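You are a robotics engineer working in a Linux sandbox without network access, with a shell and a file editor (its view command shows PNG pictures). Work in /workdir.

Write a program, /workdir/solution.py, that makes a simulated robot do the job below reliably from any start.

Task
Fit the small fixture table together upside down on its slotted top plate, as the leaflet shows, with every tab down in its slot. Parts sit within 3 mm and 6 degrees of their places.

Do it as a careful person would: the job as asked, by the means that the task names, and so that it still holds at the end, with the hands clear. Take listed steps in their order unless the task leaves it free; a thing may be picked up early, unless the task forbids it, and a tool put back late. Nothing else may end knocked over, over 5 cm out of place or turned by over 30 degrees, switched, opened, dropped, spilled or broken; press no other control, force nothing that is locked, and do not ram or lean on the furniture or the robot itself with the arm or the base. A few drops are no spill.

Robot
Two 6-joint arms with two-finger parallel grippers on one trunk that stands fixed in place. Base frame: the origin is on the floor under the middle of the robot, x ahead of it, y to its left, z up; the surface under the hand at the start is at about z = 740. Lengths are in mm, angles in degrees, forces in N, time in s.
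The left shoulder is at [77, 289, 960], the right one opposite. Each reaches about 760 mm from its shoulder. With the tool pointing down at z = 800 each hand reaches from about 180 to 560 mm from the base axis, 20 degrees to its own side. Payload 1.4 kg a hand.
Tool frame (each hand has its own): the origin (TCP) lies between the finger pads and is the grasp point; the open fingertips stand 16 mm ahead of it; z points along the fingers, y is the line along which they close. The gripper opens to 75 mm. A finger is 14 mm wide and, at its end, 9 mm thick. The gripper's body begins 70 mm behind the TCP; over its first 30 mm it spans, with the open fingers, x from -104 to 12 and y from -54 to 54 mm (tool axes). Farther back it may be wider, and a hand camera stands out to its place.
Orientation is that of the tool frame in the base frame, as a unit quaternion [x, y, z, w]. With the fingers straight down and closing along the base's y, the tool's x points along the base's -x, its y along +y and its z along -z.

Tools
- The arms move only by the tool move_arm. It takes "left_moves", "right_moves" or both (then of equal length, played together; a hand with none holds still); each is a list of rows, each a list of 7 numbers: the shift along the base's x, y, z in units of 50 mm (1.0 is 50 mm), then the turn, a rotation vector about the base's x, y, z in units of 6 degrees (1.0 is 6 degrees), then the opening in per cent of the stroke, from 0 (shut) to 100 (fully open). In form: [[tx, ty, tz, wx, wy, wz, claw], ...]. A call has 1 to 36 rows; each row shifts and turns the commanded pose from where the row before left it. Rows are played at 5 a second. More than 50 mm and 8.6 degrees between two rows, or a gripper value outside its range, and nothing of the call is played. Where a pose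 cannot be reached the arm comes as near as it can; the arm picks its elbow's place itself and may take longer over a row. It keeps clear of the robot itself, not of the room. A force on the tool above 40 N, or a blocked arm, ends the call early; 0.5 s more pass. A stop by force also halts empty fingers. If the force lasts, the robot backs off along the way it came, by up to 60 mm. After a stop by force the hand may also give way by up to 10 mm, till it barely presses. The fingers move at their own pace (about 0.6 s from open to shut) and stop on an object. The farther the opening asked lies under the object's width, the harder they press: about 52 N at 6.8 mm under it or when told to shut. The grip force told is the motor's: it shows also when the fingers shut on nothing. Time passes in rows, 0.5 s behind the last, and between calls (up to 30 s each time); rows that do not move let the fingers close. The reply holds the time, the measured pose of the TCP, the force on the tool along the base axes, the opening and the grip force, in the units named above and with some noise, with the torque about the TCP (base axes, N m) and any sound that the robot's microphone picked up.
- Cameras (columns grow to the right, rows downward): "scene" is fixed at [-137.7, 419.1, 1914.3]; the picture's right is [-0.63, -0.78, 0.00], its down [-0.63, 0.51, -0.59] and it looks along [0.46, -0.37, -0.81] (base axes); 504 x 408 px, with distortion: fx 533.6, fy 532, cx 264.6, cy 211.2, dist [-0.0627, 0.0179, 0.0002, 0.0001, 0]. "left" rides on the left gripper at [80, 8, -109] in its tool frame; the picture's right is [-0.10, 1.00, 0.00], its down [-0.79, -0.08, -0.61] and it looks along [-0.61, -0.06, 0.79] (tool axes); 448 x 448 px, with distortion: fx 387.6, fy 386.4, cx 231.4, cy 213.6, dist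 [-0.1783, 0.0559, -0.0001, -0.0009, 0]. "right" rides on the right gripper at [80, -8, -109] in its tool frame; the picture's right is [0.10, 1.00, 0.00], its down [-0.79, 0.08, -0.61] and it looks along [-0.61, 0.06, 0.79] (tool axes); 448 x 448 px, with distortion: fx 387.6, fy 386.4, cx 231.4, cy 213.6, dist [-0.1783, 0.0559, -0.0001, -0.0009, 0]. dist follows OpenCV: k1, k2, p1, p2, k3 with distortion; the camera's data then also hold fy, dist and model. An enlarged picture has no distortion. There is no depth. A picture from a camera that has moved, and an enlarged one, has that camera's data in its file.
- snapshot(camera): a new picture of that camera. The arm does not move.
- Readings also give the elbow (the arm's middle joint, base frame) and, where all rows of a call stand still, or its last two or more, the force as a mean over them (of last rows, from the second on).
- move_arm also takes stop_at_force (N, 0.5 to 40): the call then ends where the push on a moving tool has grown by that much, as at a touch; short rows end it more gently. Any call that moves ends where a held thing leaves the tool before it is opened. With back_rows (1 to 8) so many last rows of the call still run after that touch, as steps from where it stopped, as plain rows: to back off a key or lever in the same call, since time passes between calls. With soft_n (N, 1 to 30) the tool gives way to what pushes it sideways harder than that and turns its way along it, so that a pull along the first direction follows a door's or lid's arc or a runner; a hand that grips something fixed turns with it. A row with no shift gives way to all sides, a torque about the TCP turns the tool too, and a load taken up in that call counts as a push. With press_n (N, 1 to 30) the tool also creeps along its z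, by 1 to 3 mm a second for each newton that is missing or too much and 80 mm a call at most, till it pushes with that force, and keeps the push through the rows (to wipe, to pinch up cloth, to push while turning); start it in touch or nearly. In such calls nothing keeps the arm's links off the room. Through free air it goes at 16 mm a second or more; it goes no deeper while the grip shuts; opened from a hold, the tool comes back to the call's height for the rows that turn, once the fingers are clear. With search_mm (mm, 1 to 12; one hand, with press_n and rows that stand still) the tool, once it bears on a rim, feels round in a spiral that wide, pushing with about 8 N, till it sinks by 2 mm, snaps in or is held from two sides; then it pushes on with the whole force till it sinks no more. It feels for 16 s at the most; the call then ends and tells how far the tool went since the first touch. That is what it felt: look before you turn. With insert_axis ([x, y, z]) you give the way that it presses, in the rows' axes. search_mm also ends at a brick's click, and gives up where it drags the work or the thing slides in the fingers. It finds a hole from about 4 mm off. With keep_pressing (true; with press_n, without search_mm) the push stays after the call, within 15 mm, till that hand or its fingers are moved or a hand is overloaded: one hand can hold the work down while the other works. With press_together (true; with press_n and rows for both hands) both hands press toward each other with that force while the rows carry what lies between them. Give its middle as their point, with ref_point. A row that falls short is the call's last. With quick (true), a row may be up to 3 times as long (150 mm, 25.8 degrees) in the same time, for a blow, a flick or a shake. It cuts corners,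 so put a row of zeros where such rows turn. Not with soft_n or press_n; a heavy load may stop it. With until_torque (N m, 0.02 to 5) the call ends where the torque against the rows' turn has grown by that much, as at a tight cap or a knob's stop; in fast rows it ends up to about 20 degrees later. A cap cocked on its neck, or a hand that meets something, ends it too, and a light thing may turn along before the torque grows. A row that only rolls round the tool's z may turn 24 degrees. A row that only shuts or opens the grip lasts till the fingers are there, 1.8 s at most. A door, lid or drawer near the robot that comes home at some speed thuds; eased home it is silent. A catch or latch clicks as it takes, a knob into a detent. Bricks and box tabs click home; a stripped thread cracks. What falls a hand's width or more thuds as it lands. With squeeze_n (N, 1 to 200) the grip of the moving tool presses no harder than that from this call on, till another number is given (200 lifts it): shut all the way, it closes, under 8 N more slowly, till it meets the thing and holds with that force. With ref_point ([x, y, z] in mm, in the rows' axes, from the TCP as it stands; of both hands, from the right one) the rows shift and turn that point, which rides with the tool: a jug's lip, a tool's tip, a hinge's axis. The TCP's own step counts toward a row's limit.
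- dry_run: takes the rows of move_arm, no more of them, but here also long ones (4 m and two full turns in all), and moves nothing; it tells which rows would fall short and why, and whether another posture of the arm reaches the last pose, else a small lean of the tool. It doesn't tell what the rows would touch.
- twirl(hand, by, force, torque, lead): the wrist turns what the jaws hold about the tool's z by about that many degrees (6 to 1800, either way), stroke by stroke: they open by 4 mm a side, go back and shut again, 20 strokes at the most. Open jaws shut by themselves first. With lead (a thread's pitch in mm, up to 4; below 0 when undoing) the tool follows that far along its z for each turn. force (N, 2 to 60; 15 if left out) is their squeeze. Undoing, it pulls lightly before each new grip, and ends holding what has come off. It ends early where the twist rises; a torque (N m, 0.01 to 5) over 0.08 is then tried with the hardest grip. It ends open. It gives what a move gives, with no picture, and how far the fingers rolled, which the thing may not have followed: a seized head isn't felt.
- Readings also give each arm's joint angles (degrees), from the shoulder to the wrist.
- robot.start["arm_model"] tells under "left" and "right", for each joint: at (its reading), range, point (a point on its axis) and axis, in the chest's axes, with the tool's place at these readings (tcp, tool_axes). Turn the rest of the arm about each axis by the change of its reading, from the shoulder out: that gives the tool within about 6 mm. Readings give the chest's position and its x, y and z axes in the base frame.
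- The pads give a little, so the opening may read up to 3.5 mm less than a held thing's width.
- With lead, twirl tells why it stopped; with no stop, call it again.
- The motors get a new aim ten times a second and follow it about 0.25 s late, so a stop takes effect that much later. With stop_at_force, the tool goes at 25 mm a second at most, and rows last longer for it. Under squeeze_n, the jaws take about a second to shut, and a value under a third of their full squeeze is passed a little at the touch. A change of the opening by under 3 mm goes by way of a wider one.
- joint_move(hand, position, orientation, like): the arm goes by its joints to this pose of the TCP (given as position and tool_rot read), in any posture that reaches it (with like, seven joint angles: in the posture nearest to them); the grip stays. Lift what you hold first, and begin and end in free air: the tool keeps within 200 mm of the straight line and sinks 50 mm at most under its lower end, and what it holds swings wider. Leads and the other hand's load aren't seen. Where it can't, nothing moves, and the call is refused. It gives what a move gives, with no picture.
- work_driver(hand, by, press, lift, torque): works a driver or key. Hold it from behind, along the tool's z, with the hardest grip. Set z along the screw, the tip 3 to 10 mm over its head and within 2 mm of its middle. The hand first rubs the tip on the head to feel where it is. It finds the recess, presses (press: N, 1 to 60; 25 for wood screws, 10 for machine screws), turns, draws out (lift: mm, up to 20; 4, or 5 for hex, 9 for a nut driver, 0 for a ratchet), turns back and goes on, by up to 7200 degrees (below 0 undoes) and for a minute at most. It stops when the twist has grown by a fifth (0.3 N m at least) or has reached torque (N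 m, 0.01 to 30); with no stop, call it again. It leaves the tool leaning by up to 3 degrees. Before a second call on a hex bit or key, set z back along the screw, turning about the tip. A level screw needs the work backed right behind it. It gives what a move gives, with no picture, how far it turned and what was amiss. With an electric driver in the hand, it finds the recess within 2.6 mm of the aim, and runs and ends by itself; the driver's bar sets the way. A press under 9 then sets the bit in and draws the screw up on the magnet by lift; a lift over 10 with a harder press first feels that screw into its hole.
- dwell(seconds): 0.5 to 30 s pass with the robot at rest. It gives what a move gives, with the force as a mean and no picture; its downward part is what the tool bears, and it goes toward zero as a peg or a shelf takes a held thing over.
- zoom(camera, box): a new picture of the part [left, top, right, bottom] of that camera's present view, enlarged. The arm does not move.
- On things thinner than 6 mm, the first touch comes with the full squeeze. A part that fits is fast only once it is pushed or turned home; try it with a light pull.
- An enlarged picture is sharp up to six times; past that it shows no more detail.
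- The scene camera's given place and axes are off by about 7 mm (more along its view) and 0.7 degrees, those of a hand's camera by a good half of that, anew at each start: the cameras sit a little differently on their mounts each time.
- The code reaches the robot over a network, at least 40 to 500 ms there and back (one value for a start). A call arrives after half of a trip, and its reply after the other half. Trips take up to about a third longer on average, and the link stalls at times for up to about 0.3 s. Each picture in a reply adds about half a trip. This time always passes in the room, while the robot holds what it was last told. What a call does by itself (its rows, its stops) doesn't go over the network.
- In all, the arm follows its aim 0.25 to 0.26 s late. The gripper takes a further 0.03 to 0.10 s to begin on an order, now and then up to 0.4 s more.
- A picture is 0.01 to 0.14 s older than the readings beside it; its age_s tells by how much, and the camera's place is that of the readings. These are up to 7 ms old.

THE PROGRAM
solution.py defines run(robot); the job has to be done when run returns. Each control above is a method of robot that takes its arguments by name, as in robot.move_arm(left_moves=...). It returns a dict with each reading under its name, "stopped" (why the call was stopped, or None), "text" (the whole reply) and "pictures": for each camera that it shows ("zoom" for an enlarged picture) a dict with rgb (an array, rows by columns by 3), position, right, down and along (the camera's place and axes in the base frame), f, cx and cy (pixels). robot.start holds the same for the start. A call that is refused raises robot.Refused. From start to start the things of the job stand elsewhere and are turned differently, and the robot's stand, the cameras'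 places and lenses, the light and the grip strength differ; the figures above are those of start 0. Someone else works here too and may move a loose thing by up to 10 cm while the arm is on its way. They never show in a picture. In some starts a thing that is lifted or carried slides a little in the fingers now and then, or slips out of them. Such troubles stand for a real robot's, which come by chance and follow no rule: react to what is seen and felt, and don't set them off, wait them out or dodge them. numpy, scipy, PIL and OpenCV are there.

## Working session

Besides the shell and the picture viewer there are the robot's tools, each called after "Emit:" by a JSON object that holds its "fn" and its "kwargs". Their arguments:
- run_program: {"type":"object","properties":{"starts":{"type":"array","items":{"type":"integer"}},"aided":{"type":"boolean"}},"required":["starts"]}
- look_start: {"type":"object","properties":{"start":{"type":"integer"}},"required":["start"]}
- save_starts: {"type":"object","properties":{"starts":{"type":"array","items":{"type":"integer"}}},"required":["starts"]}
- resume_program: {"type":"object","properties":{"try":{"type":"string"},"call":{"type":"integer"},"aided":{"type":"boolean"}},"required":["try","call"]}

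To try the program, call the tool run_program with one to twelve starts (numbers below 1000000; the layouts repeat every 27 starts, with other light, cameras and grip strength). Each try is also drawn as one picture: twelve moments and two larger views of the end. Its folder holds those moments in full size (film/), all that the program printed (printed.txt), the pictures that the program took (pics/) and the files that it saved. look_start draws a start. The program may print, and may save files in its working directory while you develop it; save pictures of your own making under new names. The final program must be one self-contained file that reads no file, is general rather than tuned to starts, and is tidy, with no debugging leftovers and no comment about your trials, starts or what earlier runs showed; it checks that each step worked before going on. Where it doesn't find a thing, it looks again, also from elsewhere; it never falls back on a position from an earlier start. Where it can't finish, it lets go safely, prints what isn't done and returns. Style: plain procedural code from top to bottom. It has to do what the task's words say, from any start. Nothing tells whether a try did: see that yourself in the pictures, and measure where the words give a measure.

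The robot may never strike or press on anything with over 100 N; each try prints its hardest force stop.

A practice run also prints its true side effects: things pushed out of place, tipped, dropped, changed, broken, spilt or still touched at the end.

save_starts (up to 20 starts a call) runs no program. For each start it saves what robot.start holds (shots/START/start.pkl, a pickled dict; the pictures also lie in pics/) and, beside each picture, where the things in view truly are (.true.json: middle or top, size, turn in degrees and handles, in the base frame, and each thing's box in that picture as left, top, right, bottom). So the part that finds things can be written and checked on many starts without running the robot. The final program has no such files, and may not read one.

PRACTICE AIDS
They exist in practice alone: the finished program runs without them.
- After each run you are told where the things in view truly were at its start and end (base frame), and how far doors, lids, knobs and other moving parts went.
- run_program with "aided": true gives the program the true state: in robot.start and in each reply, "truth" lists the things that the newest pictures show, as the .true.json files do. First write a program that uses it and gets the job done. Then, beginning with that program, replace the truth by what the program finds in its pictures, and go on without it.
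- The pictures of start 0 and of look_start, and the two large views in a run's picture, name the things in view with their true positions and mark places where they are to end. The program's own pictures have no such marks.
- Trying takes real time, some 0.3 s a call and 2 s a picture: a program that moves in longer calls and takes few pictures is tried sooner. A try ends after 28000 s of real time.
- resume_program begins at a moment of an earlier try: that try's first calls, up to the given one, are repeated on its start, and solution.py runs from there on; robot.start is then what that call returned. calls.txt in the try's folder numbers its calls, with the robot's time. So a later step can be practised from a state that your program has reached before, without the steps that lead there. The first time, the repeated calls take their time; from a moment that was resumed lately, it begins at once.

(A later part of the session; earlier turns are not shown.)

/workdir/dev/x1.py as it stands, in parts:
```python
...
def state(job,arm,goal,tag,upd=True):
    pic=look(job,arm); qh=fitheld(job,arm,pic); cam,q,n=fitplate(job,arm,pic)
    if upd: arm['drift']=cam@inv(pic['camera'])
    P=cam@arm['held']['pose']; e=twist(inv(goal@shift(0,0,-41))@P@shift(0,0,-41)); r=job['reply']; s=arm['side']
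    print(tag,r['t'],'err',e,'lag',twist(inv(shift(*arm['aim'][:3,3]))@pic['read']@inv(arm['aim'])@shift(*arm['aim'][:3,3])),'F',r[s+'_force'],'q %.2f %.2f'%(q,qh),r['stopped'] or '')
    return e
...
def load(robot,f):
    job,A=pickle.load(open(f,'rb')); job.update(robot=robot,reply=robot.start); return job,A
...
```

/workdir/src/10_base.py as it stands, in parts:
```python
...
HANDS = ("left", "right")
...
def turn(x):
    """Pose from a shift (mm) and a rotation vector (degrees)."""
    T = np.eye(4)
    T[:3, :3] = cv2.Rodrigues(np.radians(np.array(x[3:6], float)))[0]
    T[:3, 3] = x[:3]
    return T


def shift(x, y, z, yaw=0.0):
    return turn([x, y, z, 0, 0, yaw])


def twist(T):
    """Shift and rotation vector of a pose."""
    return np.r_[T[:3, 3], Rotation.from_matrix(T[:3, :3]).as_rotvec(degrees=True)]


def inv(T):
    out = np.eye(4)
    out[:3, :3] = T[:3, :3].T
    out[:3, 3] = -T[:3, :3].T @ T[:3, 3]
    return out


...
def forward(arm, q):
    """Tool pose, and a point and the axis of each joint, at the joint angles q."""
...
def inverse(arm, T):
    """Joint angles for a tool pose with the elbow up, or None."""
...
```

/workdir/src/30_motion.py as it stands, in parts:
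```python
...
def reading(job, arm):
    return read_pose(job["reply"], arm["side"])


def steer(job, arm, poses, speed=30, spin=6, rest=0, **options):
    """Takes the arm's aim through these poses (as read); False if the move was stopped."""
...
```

```bash
cd /workdir && cat src/20_vision.py src/30_motion.py
```

```text
# ---------------------------------------------------------------- pictures
def project(pic, points):
    """Pixels of points given in the camera's frame."""
    depth = np.maximum(points[..., 2], 1.0)
    x, y = np.clip(points[..., 0] / depth, -1.3, 1.3), np.clip(points[..., 1] / depth, -1.3, 1.3)
    k1, k2, p1, p2, k3 = pic.get("dist", np.zeros(5))
    r2 = x * x + y * y
    gain = 1 + r2 * (k1 + r2 * (k2 + r2 * k3))
    u = x * gain + 2 * p1 * x * y + p2 * (r2 + 2 * x * x)
    v = y * gain + 2 * p2 * x * y + p1 * (r2 + 2 * y * y)
    return np.stack([pic["f"] * u + pic["cx"], pic.get("fy", pic["f"]) * v + pic["cy"]], -1)


def rays(pic, pixels):
    """Directions, in the camera's frame, in which these pixels look."""
    K = np.array([[pic["f"], 0, pic["cx"]], [0, pic.get("fy", pic["f"]), pic["cy"]], [0, 0, 1]])
    flat = cv2.undistortPoints(np.array(pixels, float).reshape(-1, 1, 2), K, np.array(pic.get("dist", np.zeros(5))))
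    return np.c_[flat[:, 0], np.ones(len(flat))]


def on_plane(pic, camera, pixels, z):
    """Points at the height z that these pixels show."""
    way = rays(pic, pixels) @ camera[:3, :3].T
    return camera[:3, 3] + way * ((z - camera[2, 3]) / np.minimum(way[:, 2], -1e-3))[:, None]


def sample(image, pixels, order=1):
    return map_coordinates(image, [pixels[..., 1], pixels[..., 0]], order=order, mode="nearest")


def gripper_mask(arm, pic, opening):
    """The pixels that the gripper hides from its own camera."""
    mask = np.zeros(pic["rgb"].shape[:2], np.uint8)
    to_camera = inv(true_mount(arm))
    solids = [[(x, y, z) for x in (-20, 14) for y in np.linspace(-70, 70, 8) for z in (-58, -85)]]
    for s in (-1, 1):
        for low, high in zip(FINGER[:-1], FINGER[1:]):
            solids.append([(x, s * (opening / 2 + y), z) for z, back, front, thick in (low, high)
                           for x in (back, front) for y in (0, thick)])
    for corners in solids:
        pixels = project(pic, carry(to_camera, corners))
        cv2.fillConvexPoly(mask, cv2.convexHull(pixels.round().astype(np.int32)), 1)
    return cv2.dilate(mask, np.ones((7, 7), np.uint8)) > 0


# Sections of a finger: tool z, its x from and to, and its thickness.
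FINGER = [(17, -5, 7, 3), (-12, -25, 9, 11), (-50, -65, 12, 28), (-66, -100, 12, 30)]


def prepare(pic, arm, opening):
    """Adds the smoothed colours, their gradients and the gripper's mask to a picture."""
    colours = cv2.GaussianBlur(np.sqrt(pic["rgb"].astype(np.float32) + 10), (0, 0), 0.7) * 20
    pic["colours"] = np.moveaxis(colours, 2, 0)
    soft = cv2.GaussianBlur(colours, (0, 0), 1.3)
    gx, gy = cv2.Sobel(soft, -1, 1, 0) / 8, cv2.Sobel(soft, -1, 0, 1) / 8
    pic["slopes"] = np.dstack([gx[..., 0], gy[..., 0], (gx * gx).mean(2), (gx * gy).mean(2), (gy * gy).mean(2)])
    pic["hidden"] = gripper_mask(arm, pic, opening) if arm else np.zeros(colours.shape[:2], bool)
    return pic


# ---------------------------------------------------------------- edge models
# An edge model has a row for each point on an edge: the point, the edge's direction, the way
# across it, and 1 where the picture is known to get brighter that way (else 0).
def line(a, b, across, step, signed=0):
    a, b = np.array(a, float), np.array(b, float)
    length = np.linalg.norm(b - a)
    count = max(2, int(round(length / step)))
    share = (np.arange(count) + 0.5) / count
    return np.c_[a + share[:, None] * (b - a), np.tile(np.r_[(b - a) / length, across, signed], (count, 1))]


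def rectangle(x, y, z, long_x, long_y, step, outward=1, signed=0, trim=0.8):
    a, b, rows = long_x / 2, long_y / 2, []
    for s in (-1, 1):
        rows.append(line((x + s * a, y - b + trim, z), (x + s * a, y + b - trim, z), (s * outward, 0, 0), step, signed))
        rows.append(line((x - a + trim, y + s * b, z), (x + a - trim, y + s * b, z), (0, s * outward, 0), step, signed))
    return np.vstack(rows)


def moved(T, model):
    return np.c_[carry(T, model[:, :3]), model[:, 3:6] @ T[:3, :3].T, model[:, 6:9] @ T[:3, :3].T, model[:, 9]]


def plate_model():
    rows = [rectangle(0, 0, 0, *PLATE[:2], 9, outward=-1, signed=1)]
    for sheet in SHEETS.values():
        for x, y, yaw in sheet["places"]:
            for s in (-1, 1):
                slot = rectangle(s * sheet["tab_at"], 0, 0, sheet["tab"] + 0.4, SLOT, 5, signed=1, trim=1.2)
                rows.append(moved(shift(x, y, 0, yaw), slot))
    for x, y in HOLES:
        for angle in np.arange(12) * np.pi / 6:
            c, s = np.cos(angle), np.sin(angle)
            rows.append([[x + HOLE_R * c, y + HOLE_R * s, 0, -s, c, 0, c, s, 0, 1]])
    return np.vstack(rows)


def top_model(kind, step=4):
    """The outline of a part's upper face."""
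    if kind == "leg":
        return np.vstack([rectangle(0, 0, 0, LEG, LEG, step / 2, outward=-1, trim=3.5),
                          rectangle(0, 0, 0, LEG - 2 * LEG_WALL, LEG - 2 * LEG_WALL, step / 2, signed=1, trim=2)])
    sheet = SHEETS[kind]
    cuts = [-sheet["length"] / 2] + [x + s * (SLOT / 2 + 1.2) for x in sheet["notches"] for s in (-1, 1)]
    cuts.append(sheet["length"] / 2)
    return np.vstack([rectangle((a + b) / 2, 0, 0, b - a, THICK, step, outward=-1, trim=1.0)
                      for a, b in zip(cuts[::2], cuts[1::2])])


def box_of(kind, T):
    """A part as a box: the pose of its middle and its half sizes."""
    size = (LEG, LEG, LEG_HIGH) if kind == "leg" else (SHEETS[kind]["length"], THICK, BODY)
    return T @ shift(0, 0, -size[2] / 2), np.array(size) / 2


def unblocked(points, eye, boxes, margin=1.2):
    """Which points the eye sees past these boxes."""
    free = np.ones(len(points), bool)
    for T, half in boxes:
        a, b = carry(inv(T), points), carry(inv(T), eye)
        with np.errstate(divide="ignore", invalid="ignore"):
            t = (np.array([-1, 1])[:, None, None] * (half + margin) - a) / (b - a)
        free &= np.maximum(t.min(0).max(1), 0) > np.minimum(t.max(0).min(1), 1)
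    return free


def in_sight(pic, pixels, border=4):
    rows, columns = pic["hidden"].shape
    inside = (pixels >= border).all(-1) & (pixels < [columns - border, rows - border]).all(-1)
    return inside & ~sample(pic["hidden"], pixels, 0)


def edge_pixels(pic, T, model):
    """Pixels of a model at the pose T (camera frame), the normals there, and how the pixels follow the pose."""
    points = model[:, :3]
    pixels = project(pic, carry(T, points))
    along = project(pic, carry(T, points + 0.1 * model[:, 3:6])) - pixels
    normal = along[:, ::-1] * [1, -1] / (np.linalg.norm(along, axis=1)[:, None] + 1e-9)
    across = project(pic, carry(T, points + 0.1 * model[:, 6:9])) - pixels
    normal *= np.where((across * normal).sum(1) < 0, -1, 1)[:, None]
    follow = np.stack([project(pic, carry(T @ turn(0.01 * e), points)) - pixels for e in np.eye(6)], 2) / 0.01
    return pixels, normal, follow


def search(pic, T, model, spans):
    """Tries shifts and turns of the model about its origin; spans holds the values for each of the six."""
    pixels, normal, follow = edge_pixels(pic, T, model)
    tries = np.array(list(itertools.product(*spans)), np.float32)
    nx, ny = normal.T.astype(np.float32)
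    rows, columns = pic["hidden"].shape
    slopes = np.where(pic["hidden"][..., None], 0, pic["slopes"])
    slopes[[0, -1]] = slopes[:, [0, -1]] = 0
    scores = []
    for chunk in np.array_split(tries, len(tries) // 500 + 1):
        u = np.clip(pixels[:, 0] + chunk @ follow[:, 0].T + 0.5, 0, columns - 1).astype(int)
        v = np.clip(pixels[:, 1] + chunk @ follow[:, 1].T + 0.5, 0, rows - 1).astype(int)
        g = slopes[v, u]
        either = np.sqrt(np.maximum(g[..., 2] * nx * nx + 2 * g[..., 3] * nx * ny + g[..., 4] * ny * ny, 0))
        sideways = np.sqrt(np.maximum(g[..., 2] + g[..., 4] - either ** 2, 0))
        strength = np.where(model[:, 9] > 0, g[..., 0] * nx + g[..., 1] * ny, either)
        scores.append(np.sqrt(np.clip(strength - sideways, 0, 16)).sum(1))
    return T @ turn(tries[np.concatenate(scores).argmax()])


def find_edges(pic, pixels, normal, signed, reach):
    """How far along each normal the nearest clear edge lies, and whether there is one."""
    steps = np.arange(-reach - 1, reach + 1.01, 0.5)
    spots = pixels[:, None] + steps[None, :, None] * normal[:, None]
    along = normal[:, None, ::-1] * [1, -1]
    profile = np.array([sample(c, spots - along) + sample(c, spots + along) for c in pic["colours"]]) / 2
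    slope = 2 * gaussian_filter1d(profile, 1.0, axis=2, order=1, mode="nearest")
    strength = np.where(signed[:, None] > 0, slope[0], np.sqrt((slope ** 2).mean(0)))
    peaks = (strength[:, 1:-1] >= strength[:, :-2]) & (strength[:, 1:-1] > strength[:, 2:]) & (strength[:, 1:-1] > 2.5)
    merit = peaks * np.sqrt(np.abs(strength[:, 1:-1])) * np.exp(-(steps[1:-1] / reach) ** 2)
    k, i = merit.argmax(1) + 1, np.arange(len(pixels))
    a, b, c = strength[i, k - 1], strength[i, k], strength[i, k + 1]
    return steps[k] + 0.25 * (a - c) / np.minimum(a - 2 * b + c, -1e-6), merit.max(1) > 0


def refine(pic, T, model, prior, spread, reaches=(4, 3, 2, 2)):
    """Pulls the pose T (camera frame) onto the picture's edges, kept near prior by spread.

    Returns the pose, the share of the model's visible points that lie on an edge, their number,
    and how uncertain each of the pose's six numbers is left."""
    weights = np.diag(1 / np.array(spread, float) ** 2)
    for reach in reaches:
        pixels, normal, follow = edge_pixels(pic, T, model)
        seen = in_sight(pic, pixels)
        if seen.sum() < 4:
            return prior, 0.0, 0, np.array(spread, float)
        miss, found = find_edges(pic, pixels[seen], normal[seen], model[seen, 9], reach)
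        J = np.einsum("ij,ijk->ik", normal[seen], follow[seen])
        x, back = np.zeros(6), twist(inv(T) @ prior)
        for scale in (reach / 2, reach / 4, 0.5, 0.5):
            w = found / (1 + ((miss - J @ x) / scale) ** 2) / 0.8 ** 2
            H = J.T @ (w[:, None] * J) + weights
            x = np.linalg.solve(H, J.T @ (w * miss) + weights @ back)
        T = T @ turn(x)
    good = found & (np.abs(miss - J @ x) < 1.0)
    return T, good.mean(), int(good.sum()), np.sqrt(np.diag(np.linalg.inv(H)))


def span(reach, step):
    return np.arange(-reach, reach + step / 2, step) if reach else [0.0]


# ---------------------------------------------------------------- moving
def play(job, arm, rows, **options):
    """Plays rows of [shift in mm, turn in degrees] with the arm's present opening."""
    rows = [[*map(float, np.array(row) / [50, 50, 50, 6, 6, 6]), float(arm["claw"])] for row in rows]
    for first in range(0, len(rows), 36):
        job["reply"] = job["robot"].move_arm(**{arm["side"] + "_moves": rows[first:first + 36]}, **options)
        if job["reply"]["stopped"]:
            break
    return job["reply"]


def reading(job, arm):
    return read_pose(job["reply"], arm["side"])


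def steer(job, arm, poses, speed=30, spin=6, rest=0, **options):
    """Takes the arm's aim through these poses (as read); False if the move was stopped."""
    rows = []
    for T in poses:
        step = np.r_[T[:3, 3] - arm["aim"][:3, 3], twist(T @ inv(arm["aim"]))[3:]]
        count = int(np.ceil(max(1, np.linalg.norm(step[:3]) / speed, np.linalg.norm(step[3:]) / spin)))
        rows += [step / count] * count
        arm["aim"] = T
    reply = play(job, arm, rows + [np.zeros(6)] * rest, **options)
    if reply["stopped"] or options.get("press_n"):
        arm["aim"] = reading(job, arm)
    return not reply["stopped"]


def go(job, arm, *poses, **options):
    """Like steer, for true poses."""
    return steer(job, arm, [to_read(arm, inv(arm["drift"]) @ T) for T in poses], **options)


def where(job, arm):
    """The tool's true pose now."""
    return arm["drift"] @ to_true(arm, reading(job, arm))


def set_claw(job, arm, opening, rest=3, **options):
    arm["claw"] = min(100.0, opening / 0.75)
    return play(job, arm, [np.zeros(6)] * rest, **options)


def look(job, arm):
    """A picture from the hand, with the tool's pose as read and the camera's pose by the arm's model."""
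    pic = job["robot"].snapshot(camera=arm["side"])["pictures"][arm["side"]]
    prepare(pic, arm, job["reply"][arm["side"] + "_gripper_width"])
    pic["read"] = camera_pose(pic) @ inv(arm["mount"])
    pic["camera"] = to_true(arm, pic["read"]) @ true_mount(arm)
    return pic


def calibrate(arm):
    """Fits the arm's errors to where its camera was seen to be."""
    def misses(x):
        errors = x * ERROR_SPREAD
        mount, out = true_mount(arm, errors), [x]
        for q, load, camera in arm["sights"]:
            tool = true_tool(arm, q, load, errors)
            out.append(twist(inv(tool) @ camera @ inv(mount)) / [0.6, 0.6, 0.6, 0.15, 0.15, 0.15])
        return np.concatenate(out)
    arm["errors"] = least_squares(misses, arm["errors"] / ERROR_SPREAD, max_nfev=4).x * ERROR_SPREAD
    arm["drift"] = np.eye(4)


def note_sight(arm, pic, camera):
    q = inverse(arm, pic["read"])
    arm["sights"].append((q, joint_load(arm, q, held_mass(arm)), camera))
```

```bash
cd /workdir && cat dev/x1.py dev/mk.sh dev/ld.py; echo ------; cat /tmp/x.py; echo -----; cat /tmp/t.py
```

```text
import pickle,time
np.set_printoptions(precision=2,suppress=True,linewidth=170)
PM=plate_model(); LOG=[]
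def fitplate(job,arm,pic,wide=False):
    cam=arm['drift']@pic['camera']; M=moved(job['plate'],PM)
    boxes=[box_of(k,T) for k,T in job['placed']]
    own=list(boxes)
    if arm['held']: boxes.append(box_of(arm['held']['kind'],cam@arm['held']['pose']))
    M=M[unblocked(M[:,:3],cam[:3,3],boxes,2.5)]
    tops=[]
    for i,(k,T) in enumerate(job['placed']):
        m=moved(T,top_model(k,6)); tops.append(m[unblocked(m[:,:3],cam[:3,3],boxes[:i]+boxes[i+1:],1.5)])
    M=np.vstack([M]+tops)
    piv=cam if wide else shift(*(cam@inv(true_mount(arm)))[:3,3])
    m=moved(inv(piv),M); T0=inv(cam)@piv
    m=m[in_sight(pic,project(pic,carry(T0,m[:,:3])),-40)]
    if wide:
        T=search(pic,T0,m[::2],[[0],[0],span(8,8),span(8,.5),span(8,.5),span(5,1.25)]); T,q,n,sd=refine(pic,T,m,T,[20,20,20,5,5,5],(8,6,4,3,2,2))
    else:
        T=search(pic,T0,m[::2],[span(4,1),span(4,1),span(3,1.5),[0],[0],[0]]); T,q,n,sd=refine(pic,T,m,T0,[3,3,3,.4,.4,.4])
    cam=piv@inv(T); LOG.append(dict(pic={k:pic[k] for k in('rgb','f','fy','cx','cy','dist','read','camera')},cam=cam,px=project(pic,carry(T,m[:,:3])),r={k:v for k,v in job['reply'].items() if k!='pictures'}))
    return cam,q,n
def fitheld(job,arm,pic,sp=(1,1,.5,.1,.3,.5)):
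    H=arm['held']; M=top_model(H['kind'],2)
    T=search(pic,H['pose'],M,[[0],span(3,.25),[0],[0],[0],span(1,.5)]); T,q,n,sd=refine(pic,T,M,H['pose'],sp)
    H['pose']=T; return q
def state(job,arm,goal,tag,upd=True):
    pic=look(job,arm); qh=fitheld(job,arm,pic); cam,q,n=fitplate(job,arm,pic)
    if upd: arm['drift']=cam@inv(pic['camera'])
    P=cam@arm['held']['pose']; e=twist(inv(goal@shift(0,0,-41))@P@shift(0,0,-41)); r=job['reply']; s=arm['side']
    print(tag,r['t'],'err',e,'lag',twist(inv(shift(*arm['aim'][:3,3]))@pic['read']@inv(arm['aim'])@shift(*arm['aim'][:3,3])),'F',r[s+'_force'],'q %.2f %.2f'%(q,qh),r['stopped'] or '')
    return e
def tool_for(arm,P): return P@inv(arm['held']['pose'])@inv(true_mount(arm))
def setup(robot,px,py,hands):
    job=dict(robot=robot,reply=robot.start,plate=shift(px,py,746),placed=[]); A={h:make_arm(robot.start,h) for h in HANDS}
    for h in hands:
        arm=A[h]; s=1 if h=='left' else -1
        for i,(x,y,z,yw,tl) in enumerate([(-60,s*30,900,0,10),(-30,s*40,860,-s*80,15),(-50,s*20,860,0,30)]):
            go(job,arm,tool_pose(px+x,py+y,z,yw,tl),rest=2); pic=look(job,arm); cam,q,n=fitplate(job,arm,pic,True); note_sight(arm,pic,cam); calibrate(arm)
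        print(h,q,n,arm['errors'])
        go(job,arm,tool_pose(330,s*300,950))
    return job,A
def pick(job,arm,kind,x,y,tilt=0,off=0,mass=.3):
    arm['drift']=np.eye(4); arm['claw']=35
    go(job,arm,tool_pose(x-off,y,850,0,tilt),rest=2); pic=look(job,arm); cam=pic['camera']; M=top_model(kind); T0=inv(cam)@shift(x,y,787)
    T=search(pic,T0,M,[span(5,1),span(6,.5),[0],[0],[0],span(1,.5)]); T,q,n,sd=refine(pic,T,M,T0,[4,4,1,.2,.2,1]); P=cam@T
    go(job,arm,P@tool_pose(-off,0,-7,0,tilt),speed=12,rest=3); set_claw(job,arm,0,4); pic=look(job,arm)
    arm['held']=dict(kind=kind,pose=inv(pic['camera'])@P,mass=mass); fitheld(job,arm,pic,(1,3,.7,.3,.3,1))
    print('picked',twist(P),'in tool',twist(true_mount(arm)@arm['held']['pose']@tool_pose(-off,0,-7,0,tilt)))
    go(job,arm,shift(0,0,90)@where(job,arm),speed=15,rest=2)
def save(job,A,name='state'):
    pickle.dump(LOG,open('log.pkl','wb')); pickle.dump((({k:v for k,v in job.items() if k not in('robot','reply')}),A),open(name+'.pkl','wb'))
def load(robot,f):
    job,A=pickle.load(open(f,'rb')); job.update(robot=robot,reply=robot.start); return job,A
def jl(job,arm,tag):
    r=job['reply']; s=arm['side']; T=reading(job,arm); q=np.array(r[s+'_joint angles'])[JOINTS]; qa=inverse(arm,arm['aim'])
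    print('%-8s'%tag,r['t'],'lag',T[:3,3]-arm['aim'][:3,3],'dq',q-qa,'F',r.get(s+'_mean force',r[s+'_force']),r['stopped'] or '')
cat /workdir/src/[1-3]*.py /workdir/dev/x1.py /tmp/x.py > /workdir/solution.py
import glob,pickle,sys,os,time
os.environ['OMP_NUM_THREADS']='1'
for f in sorted(glob.glob('/workdir/src/[1-8]*.py')): exec(compile(open(f).read(),f,'exec'))
np.set_printoptions(precision=2,suppress=True,linewidth=170)
def start_of(i): return pickle.load(open(f'/workdir/shots/{i}/start.pkl','rb'))
def log_of(n): return pickle.load(open(glob.glob(f'/workdir/runs/{n:03d}_*/log.pkl')[0],'rb'))
def draw(pic,items,s=2,mask=False,text=''):
    im=cv2.resize(pic['rgb'][:,:,::-1],None,fx=s,fy=s,interpolation=cv2.INTER_CUBIC)
    if mask:
        cs,_=cv2.findContours(cv2.resize(pic['hidden'].astype(np.uint8),None,fx=s,fy=s,interpolation=0),cv2.RETR_LIST,cv2.CHAIN_APPROX_NONE); cv2.drawContours(im,cs,-1,(255,0,255),1)
    for px,col in items:
        for u in px:
            if np.isfinite(u).all(): cv2.circle(im,tuple((((u+.5)*s-.5)*8).astype(int).tolist()),8,col,-1,cv2.LINE_AA,3)
    if text: cv2.putText(im,text,(3,14),0,0.45,(0,255,255),1)
    return im
def sheet(ims,cols,name='a'):
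    H=max(i.shape[0] for i in ims); W=max(i.shape[1] for i in ims); M=np.zeros((H*((len(ims)+cols-1)//cols),W*cols,3),np.uint8)
    for k,i in enumerate(ims): M[k//cols*H:k//cols*H+i.shape[0],k%cols*W:k%cols*W+i.shape[1]]=i
    cv2.imwrite(f'/workdir/view/{name}.png',M)
------
def run(robot):
    job=dict(robot=robot,reply=robot.start); A={h:make_arm(robot.start,h) for h in HANDS}; D=[]
    Z=[np.zeros(6)]
    def both(qs,n,rest):
        rows={}
        for h in HANDS:
            a=A[h]; T=forward(a,qs[h])[0]; st=np.r_[T[:3,3]-a['aim'][:3,3],twist(T@inv(a['aim']))[3:]]/n/[50,50,50,6,6,6]; a['aim']=T
            rows[h+'_moves']=[[*map(float,st),100.]]*n+[[0,0,0,0,0,0,100.]]*rest
        r=job['reply']=robot.move_arm(**rows)
        for h in HANDS: D.append(dict(h=h,qc=qs[h].copy(),q=np.array(r[h+'_joint angles'])[JOINTS],T=read_pose(r,h),F=r.get(h+'_mean force'),M=r[h+'_ft_torque']))
    q0={h:inverse(A[h],tool_pose(400,s*220,930,0,10)) for h,s in zip(HANDS,(1,-1))}
    both(q0,12,2)
    for amp,n in ((3,4),(-3,8),(3,8),(2,3),(1,3),(0,3),(-1,3),(-2,3),(-1.5,1),(-1,1),(-.5,1),(0,1),(.5,1),(1,1),(1.5,1),(-3,2),(3,2),(0,1)):
        both({h:q0[h]+amp for h in HANDS},n,3)
    pickle.dump((A,D),open('log.pkl','wb'))
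-----
exec(open('/workdir/dev/ld.py').read())
for n in (11,12,13,14):
    A,D=log_of(n)
    for h in HANDS:
        E=[d for d in D if d['h']==h]; a=A[h]
        dq=np.array([d['qc']-d['q'] for d in E]); tau=[]
        for d in E:
            T,p,w=forward(a,d['q']); tau.append((np.cross(w,(T[:3,3]-p)/1000)@d['F']+w@d['M']))
        tau=np.array(tau); K=(tau*np.radians(dq)).sum(0)/(np.radians(dq)**2).sum(0)
        print(n,h,'K',K,'band',(dq[[1,3,13,14,15]].mean(0)-dq[[2,6,7,8]].mean(0))/2,'mid',(dq[[1,3,13,14,15]].mean(0)+dq[[2,6,7,8]].mean(0))/2)
        if n==11 and h=='left': print(np.c_[[d['qc'][0]-E[0]['qc'][0] for d in E],dq,tau])
```

View /workdir/start0/pics/000_scene.png

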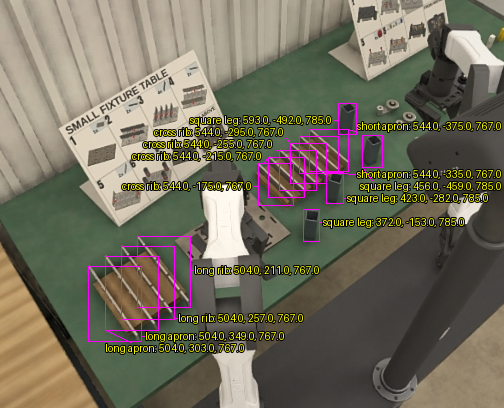

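```bash
cd /workdir && sed -i 's/(-3,2),(3,2),(0,1))/(-3,6),(3,8),(0,4))/' /tmp/x.py && sh dev/mk.sh && ls runs runs/009_start20 runs/009_start20/pics | head -80; cat shots/0/pics/*scene.true.json | head -c 2500
```

```text
runs:
003_start1
004_start14
005_start14
006_start20
007_start20
008_start20
009_start20
010_start20
011_start1
011_start2
011_start20
011_start3

runs/009_start20:
calls.txt
end.pkl
film
film.png
log.pkl
pics
printed.txt
solution.py
state.pkl

runs/009_start20/pics:
000_left.json
000_left.png
000_right.json
000_right.png
000_scene.json
000_scene.png
002_left.json
002_left.png
005_left.json
005_left.png
008_left.json
008_left.png
012_left.json
012_left.png
015_left.json
015_left.png
021_left.json
021_left.png
023_left.json
023_left.png
026_left.json
026_left.png
028_left.json
028_left.png
030_left.json
030_left.png
033_left.json
033_left.png
035_left.json
035_left.png
038_left.json
038_left.png
041_left.json
041_left.png
043_left.json
043_left.png
047_left.json
047_left.png
{"time_s": 0.0, "things": [{"name": "long rib", "centre": [504.0, 257.0, 767.0], "size": [227.0, 5.0, 41.0], "yaw": 0.0, "tilt": 0, "foot_top_z": [746.0, 787.0], "box": [121, 246, 174, 319]}, {"name": "long rib", "centre": [504.0, 211.0, 767.0], "size": [227.0, 5.0, 41.0], "yaw": 0.0, "tilt": 0, "foot_top_z": [746.0, 787.0], "box": [137, 236, 190, 307]}, {"name": "cross rib", "centre": [544.0, -175.0, 767.0], "size": [147.0, 5.0, 41.0], "yaw": 0.0, "tilt": 0, "foot_top_z": [746.0, 787.0], "box": [258, 163, 293, 205]}, {"name": "cross rib", "centre": [544.0, -215.0, 767.0], "size": [147.0, 5.0, 41.0], "yaw": 0.0, "tilt": 0, "foot_top_z": [746.0, 787.0], "box": [268, 157, 304, 197]}, {"name": "cross rib", "centre": [544.0, -255.0, 767.0], "size": [147.0, 5.0, 41.0], "yaw": 0.0, "tilt":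 0, "foot_top_z": [746.0, 787.0], "box": [279, 150, 316, 190]}, {"name": "cross rib", "centre": [544.0, -295.0, 767.0], "size": [147.0, 5.0, 41.0], "yaw": 0.0, "tilt": 0, "foot_top_z": [746.0, 787.0], "box": [290, 143, 326, 183]}, {"name": "long apron", "centre": [504.0, 349.0, 767.0], "size": [227.0, 5.0, 41.0], "yaw": 0.0, "tilt": 0, "foot_top_z": [746.0, 787.0], "box": [88, 266, 141, 341]}, {"name": "long apron", "centre": [504.0, 303.0, 767.0], "size": [227.0, 5.0, 41.0], "yaw": 0.0, "tilt": 0, "foot_top_z": [746.0, 787.0], "box": [105, 256, 158, 330]}, {"name": "short apron", "centre": [544.0, -335.0, 767.0], "size": [157.0, 5.0, 41.0], "yaw": 0.0, "tilt": 0, "foot_top_z": [746.0, 787.0], "box": [299, 136, 338, 173]}, {"name": "short apron", "centre": [544.0, -375.0, 767.0], "size": [157.0, 5.0, 41.0], "yaw": 0.0, "tilt": 0, "foot_top_z": [746.0, 787.0], "box": [309, 129, 348, 171]}, {"name": "square leg", "centre": [456.0, -459.0, 785.0], "size": [32.0, 32.0, 90.0], "yaw": -9.0, "tilt": 0, "foot_top_z": [740.0, 830.0], "box": [362, 135, 382, 167]}, {"name": "square leg", "centre": [593.0, -492.0, 785.0], "size": [32.0, 32.0, 90.0], "yaw": 80.0, "tilt": 0, "foot_top_z": [740.0, 830.0], "box": [338, 103, 356, 134]}, {"name": "square leg", "centre": [372.0, -153.0, 785.0], "size": [32.0, 32.0, 90.0], "yaw": 42.0, "tilt": 0, "foot_top_z": [740.0, 830.0], "box": [303, 209, 319, 241]}, {"name": "square leg", "centre": [423.0, -282.0, 785.0], "size": [32.0, 32.0, 90.0], "yaw": -150.0, "tilt": 0, "foot_top_z": [740.0, 830.0], "box": [326, 172, 343, 203]}, {"name": "drive roll", "centre": [409.0, -625.0, 746.0], "size": [40.0, 40.0, 12.0], "yaw": -90.0, "tilt": 0, "foot_top_z": [7
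```

Emit:
{"fn": "run_program", "kwargs": {"starts": [1,2,3]}}

```text
start 1: the program ran to its end; ended at 38 s after 19 calls; force stops 0; side effects: none; picture: runs/012_start1/film.png
truly, at the start (base frame, mm): long rib middle [454.0, 407.0, 767.0], turned 0.0 degrees; long rib middle [454.0, 361.0, 767.0], turned 0.0 degrees; cross rib middle [494.0, -25.0, 767.0], turned 0.0 degrees; cross rib middle [494.0, -65.0, 767.0], turned 0.0 degrees; cross rib middle [494.0, -105.0, 767.0], turned 0.0 degrees; cross rib middle [494.0, -145.0, 767.0], turned 0.0 degrees; long apron middle [454.0, 499.0, 767.0], turned 0.0 degrees; long apron middle [454.0, 453.0, 767.0], turned 0.0 degrees; short apron middle [494.0, -185.0, 767.0], turned 0.0 degrees; short apron middle [494.0, -225.0, 767.0], turned 0.0 degrees; square leg middle [313.0, 68.0, 785.0], turned -120.0 degrees; square leg middle [371.0, -157.0, 785.0], turned 38.0 degrees; square leg middle [333.0, -47.0, 785.0], turned 112.0 degrees; square leg middle [283.0, -262.0, 785.0], turned -108.0 degrees; drive roll middle [359.0, -475.0, 746.0], turned -90.0 degrees; drive roll middle [359.0, -555.0, 746.0], turned -90.0 degrees
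truly, at the end (base frame, mm): long rib middle [454.0, 407.0, 767.0], turned 0.0 degrees; long rib middle [454.0, 361.0, 767.0], turned 0.0 degrees; cross rib middle [494.0, -25.0, 767.0], turned 0.0 degrees; cross rib middle [494.0, -65.0, 767.0], turned 0.0 degrees; cross rib middle [494.0, -105.0, 767.0], turned 0.0 degrees; cross rib middle [494.0, -145.0, 767.0], turned 0.0 degrees; long apron middle [454.0, 499.0, 767.0], turned 0.0 degrees; long apron middle [454.0, 453.0, 767.0], turned 0.0 degrees; short apron middle [494.0, -185.0, 767.0], turned 0.0 degrees; short apron middle [494.0, -225.0, 767.0], turned 0.0 degrees; square leg middle [313.0, 68.0, 785.0], turned -120.0 degrees; square leg middle [371.0, -157.0, 785.0], turned 38.0 degrees; square leg middle [333.0, -47.0, 785.0], turned 112.0 degrees; square leg middle [283.0, -262.0, 785.0], turned -108.0 degrees; slotted top plate middle [439.0, 160.0, 743.0], turned -90.0 degrees; drive roll middle [359.0, -475.0, 746.0], turned -90.0 degrees

start 2: the program ran to its end; ended at 37 s after 19 calls; force stops 0; side effects: none; picture: runs/012_start2/film.png
truly, at the start (base frame, mm): long rib middle [404.0, 307.0, 767.0], turned 0.0 degrees; long rib middle [404.0, 261.0, 767.0], turned 0.0 degrees; cross rib middle [444.0, -125.0, 767.0], turned 0.0 degrees; cross rib middle [444.0, -165.0, 767.0], turned 0.0 degrees; cross rib middle [444.0, -205.0, 767.0], turned 0.0 degrees; cross rib middle [444.0, -245.0, 767.0], turned 0.0 degrees; long apron middle [404.0, 399.0, 767.0], turned 0.0 degrees; long apron middle [404.0, 353.0, 767.0], turned 0.0 degrees; short apron middle [444.0, -285.0, 767.0], turned 0.0 degrees; short apron middle [444.0, -325.0, 767.0], turned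 0.0 degrees; square leg middle [350.0, -408.0, 785.0], turned -42.0 degrees; square leg middle [296.0, -135.0, 785.0], turned -79.0 degrees; square leg middle [243.0, -203.0, 785.0], turned -157.0 degrees; square leg middle [320.0, -349.0, 785.0], turned 165.0 degrees; drive roll middle [309.0, -575.0, 746.0], turned -90.0 degrees; pressure arm middle [396.0, -600.0, 754.0], turned -86.0 degrees
truly, at the end (base frame, mm): long rib middle [404.0, 307.0, 767.0], turned 0.0 degrees; long rib middle [404.0, 261.0, 767.0], turned 0.0 degrees; cross rib middle [444.0, -125.0, 767.0], turned 0.0 degrees; cross rib middle [444.0, -165.0, 767.0], turned 0.0 degrees; cross rib middle [444.0, -205.0, 767.0], turned 0.0 degrees; cross rib middle [444.0, -245.0, 767.0], turned 0.0 degrees; long apron middle [404.0, 399.0, 767.0], turned 0.0 degrees; long apron middle [404.0, 353.0, 767.0], turned 0.0 degrees; short apron middle [444.0, -285.0, 767.0], turned 0.0 degrees; short apron middle [444.0, -325.0, 767.0], turned 0.0 degrees; square leg middle [350.0, -408.0, 785.0], turned -42.0 degrees; square leg middle [296.0, -135.0, 785.0], turned -79.0 degrees; square leg middle [243.0, -203.0, 785.0], turned -157.0 degrees; square leg middle [320.0, -349.0, 785.0], turned 165.0 degrees; slotted top plate middle [389.0, 60.0, 743.0], turned -90.0 degrees; leaflet middle [655.0, -21.0, 873.0], turned -91.0 degrees

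start 3: the program ran to its end; ended at 38 s after 19 calls; force stops 0; side effects: none; picture: runs/012_start3/film.png
truly, at the start (base frame, mm): long rib middle [454.0, 357.0, 767.0], turned 0.0 degrees; long rib middle [454.0, 311.0, 767.0], turned 0.0 degrees; cross rib middle [494.0, -75.0, 767.0], turned 0.0 degrees; cross rib middle [494.0, -115.0, 767.0], turned 0.0 degrees; cross rib middle [494.0, -155.0, 767.0], turned 0.0 degrees; cross rib middle [494.0, -195.0, 767.0], turned 0.0 degrees; long apron middle [454.0, 449.0, 767.0], turned 0.0 degrees; long apron middle [454.0, 403.0, 767.0], turned 0.0 degrees; short apron middle [494.0, -235.0, 767.0], turned 0.0 degrees; short apron middle [494.0, -275.0, 767.0], turned 0.0 degrees; square leg middle [369.0, -117.0, 785.0], turned 4.0 degrees; square leg middle [307.0, 100.0, 785.0], turned -69.0 degrees; square leg middle [289.0, 41.0, 785.0], turned -138.0 degrees; square leg middle [368.0, -62.0, 785.0], turned 28.0 degrees; drive roll middle [359.0, -525.0, 746.0], turned -90.0 degrees; slotted top plate middle [439.0, 110.0, 743.0], turned -90.0 degrees
truly, at the end (base frame, mm): long rib middle [454.0, 357.0, 767.0], turned 0.0 degrees; long rib middle [454.0, 311.0, 767.0], turned 0.0 degrees; cross rib middle [494.0, -75.0, 767.0], turned 0.0 degrees; cross rib middle [494.0, -115.0, 767.0], turned 0.0 degrees; cross rib middle [494.0, -155.0, 767.0], turned 0.0 degrees; cross rib middle [494.0, -195.0, 767.0], turned 0.0 degrees; long apron middle [454.0, 449.0, 767.0], turned 0.0 degrees; long apron middle [454.0, 403.0, 767.0], turned 0.0 degrees; short apron middle [494.0, -235.0, 767.0], turned 0.0 degrees; short apron middle [494.0, -275.0, 767.0], turned 0.0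 degrees; square leg middle [369.0, -117.0, 785.0], turned 4.0 degrees; square leg middle [307.0, 100.0, 785.0], turned -69.0 degrees; square leg middle [289.0, 41.0, 785.0], turned -138.0 degrees; square leg middle [368.0, -62.0, 785.0], turned 28.0 degrees; slotted top plate middle [439.0, 110.0, 743.0], turned -90.0 degrees; leaflet middle [700.0, 181.0, 873.0], turned -88.0 degrees
```

```bash
cd /workdir && cat > /tmp/t.py <<'E'
exec(open('/workdir/dev/ld.py').read())
for n in (1,2,3):
    A,D=pickle.load(open(f'/workdir/runs/012_start{n}/log.pkl','rb'))
    for h in HANDS:
        E=[d for d in D if d['h']==h]; a=A[h]
        dq=np.array([d['qc']-d['q'] for d in E]); tau=[]
        for d in E:
            T,p,w=forward(a,d['q']); tau.append((np.cross(w,(T[:3,3]-p)/1000)@d['F']+w@d['M']))
        tau=np.array(tau); K=(tau*np.radians(dq)).sum(0)/(np.radians(dq)**2).sum(0)
        print(n,h,'K',K,'band',(dq[[1,3,13,14,15]].mean(0)-dq[[2,6,7,8]].mean(0))/2,'mid',(dq[[1,3,13,14,15]].mean(0)+dq[[2,6,7,8]].mean(0))/2)
        if n==1 and h=='left': print(np.c_[[d['qc'][0]-E[0]['qc'][0] for d in E],dq,tau])
E
OMP_NUM_THREADS=1 python3 /tmp/t.py
```

```text
1 left K [-31.86 -34.76 -40.84 -20.94   6.6   -6.16] band [0.14 0.38 0.04 0.3  0.32 0.22] mid [ 0.08 -0.01 -0.17  0.02  0.02  0.18]
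[[ 0.    0.22  0.53 -0.89  0.1   0.3   0.54 -0.03  0.63  1.54  1.02  0.01 -0.08]
 [ 3.    0.32  0.13  0.31 -0.    0.3   0.64 -0.18  0.04  0.31  0.27  0.1  -0.06]
 [-3.    0.22 -0.47 -0.29 -0.3  -0.    0.24  0.13  0.72  1.05  0.55 -0.06  0.05]
 [ 3.    0.12  0.53 -0.09  0.4   0.3   0.34 -0.07 -0.23 -0.05  0.14  0.03 -0.07]
 [ 2.   -0.28 -0.27 -0.49 -0.1  -0.4  -0.36  0.11  0.11 -0.09 -0.15 -0.07  0.04]
 [ 1.   -0.18 -0.27 -0.49  0.1  -0.4  -0.06 -0.02  0.39  0.48  0.15  0.04  0.01]
 [ 0.   -0.18 -0.17 -0.29 -0.1  -0.5  -0.06  0.12  0.2   0.05 -0.1  -0.06  0.04]
 [-1.    0.02 -0.57 -0.09 -0.3  -0.2   0.04  0.24  0.5   0.75  0.36 -0.08  0.03]
 [-2.   -0.28 -0.37 -0.19 -0.4  -0.5  -0.36  0.2   0.49  0.41  0.07 -0.06  0.02]
 [-1.5   0.12  0.13 -0.19  0.2  -0.1   0.04 -0.2  -0.22 -0.47 -0.29  0.06  0.04]
 [-1.    0.22  0.33 -0.19  0.2   0.4   0.34 -0.23 -0.36 -0.57 -0.27  0.07 -0.04]
 [-0.5   0.22  0.33 -0.29  0.2   0.4   0.14 -0.18 -0.27 -0.63 -0.41  0.07  0.01]
 [ 0.    0.12  0.53 -0.19  0.4   0.2   0.34 -0.14 -0.39 -0.59 -0.32  0.03 -0.05]
 [ 0.5   0.22  0.33 -0.39  0.3   0.3   0.34 -0.11  0.17  0.69  0.51  0.06 -0.06]
 [ 1.    0.12  0.43 -0.39  0.5   0.4   0.44 -0.05 -0.25 -0.36 -0.16 -0.04 -0.01]
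 [ 1.5   0.32  0.43 -0.09  0.4   0.4   0.24 -0.24 -0.38 -0.55 -0.22  0.06  0.01]
 [-3.   -0.18 -0.17 -0.09 -0.   -0.2  -0.26  0.1   0.06 -0.58 -0.58 -0.04  0.08]
 [ 3.    0.12  0.13  0.11  0.2   0.4   0.14 -0.18 -0.37 -0.52 -0.19  0.07 -0.05]
 [ 0.   -0.08 -0.57  0.01 -0.3  -0.5  -0.36  0.16  0.38  0.45  0.16 -0.04  0.03]]
1 right K [-24.65 -32.06   6.32   1.42   3.65  -3.41] band [0.2  0.27 0.03 0.23 0.39 0.2 ] mid [-0.    0.12 -0.05 -0.1   0.1   0.16]
2 left K [-29.   -42.09 -23.35   1.52   7.63  -5.79] band [0.16 0.36 0.28 0.11 0.28 0.21] mid [ 0.01 -0.26  0.41 -0.32 -0.02  0.09]
2 right K [-45.78 -37.94  14.24 -18.41  10.29  -6.83] band [0.15 0.36 0.1  0.29 0.25 0.24] mid [ 0.09 -0.18  0.04 -0.04 -0.06  0.08]
3 left K [-33.76 -42.41  30.63 -21.34   7.72  -7.29] band [ 0.13  0.42 -0.06  0.41  0.34  0.3 ] mid [-0.04 -0.32  0.23 -0.19 -0.02  0.05]
3 right K [-22.67 -30.91 -23.23 -13.18   7.99  -7.45] band [0.17 0.38 0.03 0.25 0.32 0.25] mid [ 0.13 -0.19  0.36 -0.25  0.09  0.11]
```

```bash
cd /workdir && cat > /tmp/x.py <<'E'
def qnow(job,arm): return inverse(arm,reading(job,arm))
def jgo(job,arm,qs,rest=0,**o): return steer(job,arm,[forward(arm,q)[0] for q in qs],rest=rest,spin=8,speed=45,**o)
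def run(robot):
    job,A=load(robot,'/workdir/runs/009_start20/state.pkl'); arm=A['left']; rng=np.random.default_rng(0)
    T0=shift(0,0,15)@reading(job,arm); lead=inverse(arm,arm['aim'])-qnow(job,arm); print('lead',lead)
    jgo(job,arm,[inverse(arm,T0)+lead],2)
    def err(T):
        R=reading(job,arm); return np.r_[(R@shift(0,0,34))[:3,3]-(T@shift(0,0,34))[:3,3],twist(R@inv(T))[3:]]
    D=np.array([.5,.9,.9,.9,.9,.7])
    for mode in ('dither2','dither1','plain','dither2'):
        for k in range(2):
            T=T0@turn(rng.normal(size=6)*[2,2,1,1,1,1]); qg=inverse(arm,T)
            for it in range(3 if mode!='plain' else 5):
                qc=qg+lead
                if mode=='dither2':
                    am=[1,1,-.8,-.8,.62,.62,-.48,-.48,.36,.36,-.26,-.26,.15,0]; jgo(job,arm,[qc+a*D for a in am])
                elif mode=='dither1':
                    am=1.6*np.array([1,-.9,.8,-.7,.6,-.5,.4,-.3,.2,-.1,0]); jgo(job,arm,[qc+a*D for a in am])
                else: jgo(job,arm,[qc],1)
                e=qg-qnow(job,arm); print(mode,job['reply']['t'],'err',err(T),'eq',e,'lead',lead); lead=lead+e
E
sh dev/mk.sh; pip list 2>/dev/null | head -30
```

```text
(no output)
```

Emit:
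{"fn": "resume_program", "kwargs": {"try": "runs/009_start20", "call": 29}}

```text
start 20: the program ran to its end; ended at 124 s after 29 calls; force stops 0; side effects: none; picture: runs/013_start20/film.png
truly, at the start (base frame, mm): long rib middle [454.0, 307.0, 767.0], turned 0.0 degrees; long rib middle [454.0, 261.0, 767.0], turned 0.0 degrees; cross rib middle [494.0, -125.0, 767.0], turned 0.0 degrees; cross rib middle [494.0, -165.0, 767.0], turned 0.0 degrees; cross rib middle [494.0, -205.0, 767.0], turned 0.0 degrees; cross rib middle [494.0, -245.0, 767.0], turned 0.0 degrees; long apron middle [454.0, 399.0, 767.0], turned 0.0 degrees; long apron middle [454.0, 353.0, 767.0], turned 0.0 degrees; short apron middle [494.0, -285.0, 767.0], turned 0.0 degrees; short apron middle [494.0, -325.0, 767.0], turned 0.0 degrees; square leg middle [348.0, -172.0, 785.0], turned 145.0 degrees; square leg middle [341.0, -262.0, 785.0], turned -42.0 degrees; square leg middle [311.0, -26.0, 785.0], turned 113.0 degrees; square leg middle [273.0, -322.0, 785.0], turned -93.0 degrees; slotted top plate middle [439.0, 60.0, 743.0], turned -90.0 degrees; drive roll middle [359.0, -575.0, 746.0], turned -90.0 degrees
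truly, at the end (base frame, mm): long rib middle [454.0, 307.0, 767.0], turned 0.0 degrees; long rib middle [420.0, 60.0, 748.0], turned -90.0 degrees; cross rib middle [494.0, -125.0, 767.0], turned 0.0 degrees; cross rib middle [494.0, -165.0, 767.0], turned 0.0 degrees; cross rib middle [494.0, -205.0, 767.0], turned 0.0 degrees; cross rib middle [494.0, -245.0, 767.0], turned 0.0 degrees; long apron middle [454.0, 399.0, 767.0], turned 0.0 degrees; long apron middle [454.0, 353.0, 767.0], turned 0.0 degrees; short apron middle [494.0, -285.0, 767.0], turned 0.0 degrees; short apron middle [494.0, -325.0, 767.0], turned 0.0 degrees; square leg middle [348.0, -172.0, 785.0], turned 145.0 degrees; square leg middle [341.0, -262.0, 785.0], turned -42.0 degrees; square leg middle [311.0, -26.0, 785.0], turned 113.0 degrees; square leg middle [273.0, -322.0, 785.0], turned -93.0 degrees; slotted top plate middle [439.0, 60.0, 743.0], turned -90.0 degrees; drive roll middle [359.0, -575.0, 746.0], turned -90.0 degrees
2  0.27]
dither1 87.1 err [-1.05 -1.38 -0.48 -0.02  0.05  0.07] eq [-0.2  -0.08  0.03  0.05  0.04 -0.27] lead [ 0.07 -0.63 -0.65  0.51  0.53  0.12]
dither1 90.3 err [ 2.38  1.09  4.61  0.08 -0.68  0.1 ] eq [ 0.08  0.67 -0.06 -0.13 -0.49  0.01] lead [-0.13 -0.71 -0.62  0.56  0.57 -0.15]
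plain 91.5 err [-0.2   0.33 -0.55  0.33  0.54 -0.31] eq [ 0.05 -0.59  0.89 -0.94  0.11  0.35] lead [-0.04 -0.04 -0.69  0.43  0.07 -0.15]
plain 92.7 err [ 0.4  -0.13  0.89 -0.3  -0.28  0.12] eq [ 0.05  0.41 -0.48  0.48  0.04 -0.07] lead [ 0.   -0.63  0.2  -0.51  0.19  0.2 ]
plain 93.9 err [ 1.69 -0.83  2.79 -0.13 -0.44  0.04] eq [-0.02  0.3   0.16 -0.04 -0.19 -0.06] lead [ 0.05 -0.22 -0.28 -0.03  0.23  0.13]
plain 95.2 err [-0.11  0.36  0.97  0.19 -0.27  0.04] eq [-0.12  0.22 -0.18  0.04 -0.33 -0.14] lead [ 0.03  0.08 -0.12 -0.08  0.04  0.07]
plain 96.4 err [ 0.1   0.16  0.78 -0.14 -0.11  0.12] eq [ 0.05  0.25 -0.24  0.17  0.03 -0.07] lead [-0.09  0.3  -0.3  -0.03 -0.29 -0.07]
plain 97.6 err [ 2.26 -0.04 -0.68 -0.11 -0.3  -0.11] eq [ 0.13 -0.12  0.06  0.35 -0.1   0.24] lead [-0.05  0.55 -0.55  0.14 -0.26 -0.14]
plain 98.9 err [ 0.97 -0.64  0.02 -0.11 -0.14 -0.11] eq [ 0.01 -0.05  0.1   0.12  0.    0.12] lead [ 0.08  0.44 -0.49  0.48 -0.36  0.1 ]
plain 100.1 err [ 0.77 -0.54 -0.08 -0.11 -0.14 -0.11] eq [ 0.   -0.01  0.01  0.17  0.    0.11] lead [ 0.1   0.39 -0.38  0.6  -0.36  0.22]
plain 101.3 err [-0.53  0.44  0.1   0.36  0.36 -0.13] eq [-0.02 -0.37  0.65 -0.79 -0.03  0.1 ] lead [ 0.1   0.38 -0.37  0.77 -0.36  0.34]
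plain 102.5 err [-2.02  0.64 -2.    0.35  0.53  0.19] eq [-0.06 -0.46  0.29 -0.45  0.07 -0.26] lead [ 0.08  0.01  0.28 -0.02 -0.39  0.44]
dither2 106.2 err [-2.46 -0.43 -1.69 -0.16  0.05  0.03] eq [-0.18  0.25 -0.85  0.69  0.15 -0.21] lead [ 0.02 -0.45  0.57 -0.47 -0.32  0.18]
dither2 109.8 err [ 0.24 -0.23  1.    0.    0.06  0.19] eq [ 0.02 -0.03  0.31 -0.31  0.03 -0.16] lead [-0.16 -0.21 -0.28  0.22 -0.17 -0.03]
dither2 113.4 err [ 1.73 -1.82  2.41 -0.32 -0.28 -0.2 ] eq [-0.02  0.16  0.35 -0.1   0.07  0.18] lead [-0.14 -0.24  0.02 -0.1  -0.14 -0.19]
dither2 117.0 err [-0.39  0.92 -1.47 -0.02  0.33 -0.01] eq [ 0.17 -0.19 -0.02 -0.03  0.24  0.16] lead [-0.15 -0.08  0.38 -0.2  -0.07 -0.01]
dither2 120.6 err [-1.2   1.03  0.13  0.15 -0.31  0.25] eq [-0.13  0.45 -0.8   0.5  -0.33 -0.37] lead [ 0.01 -0.27  0.36 -0.23  0.17  0.15]
dither2 124.2 err [ 1.01 -0.48  0.53 -0.02  0.16 -0.16] eq [ 0.09 -0.27  0.63 -0.47  0.13  0.25] lead [-0.12  0.17 -0.44  0.27 -0.16 -0.22]
```

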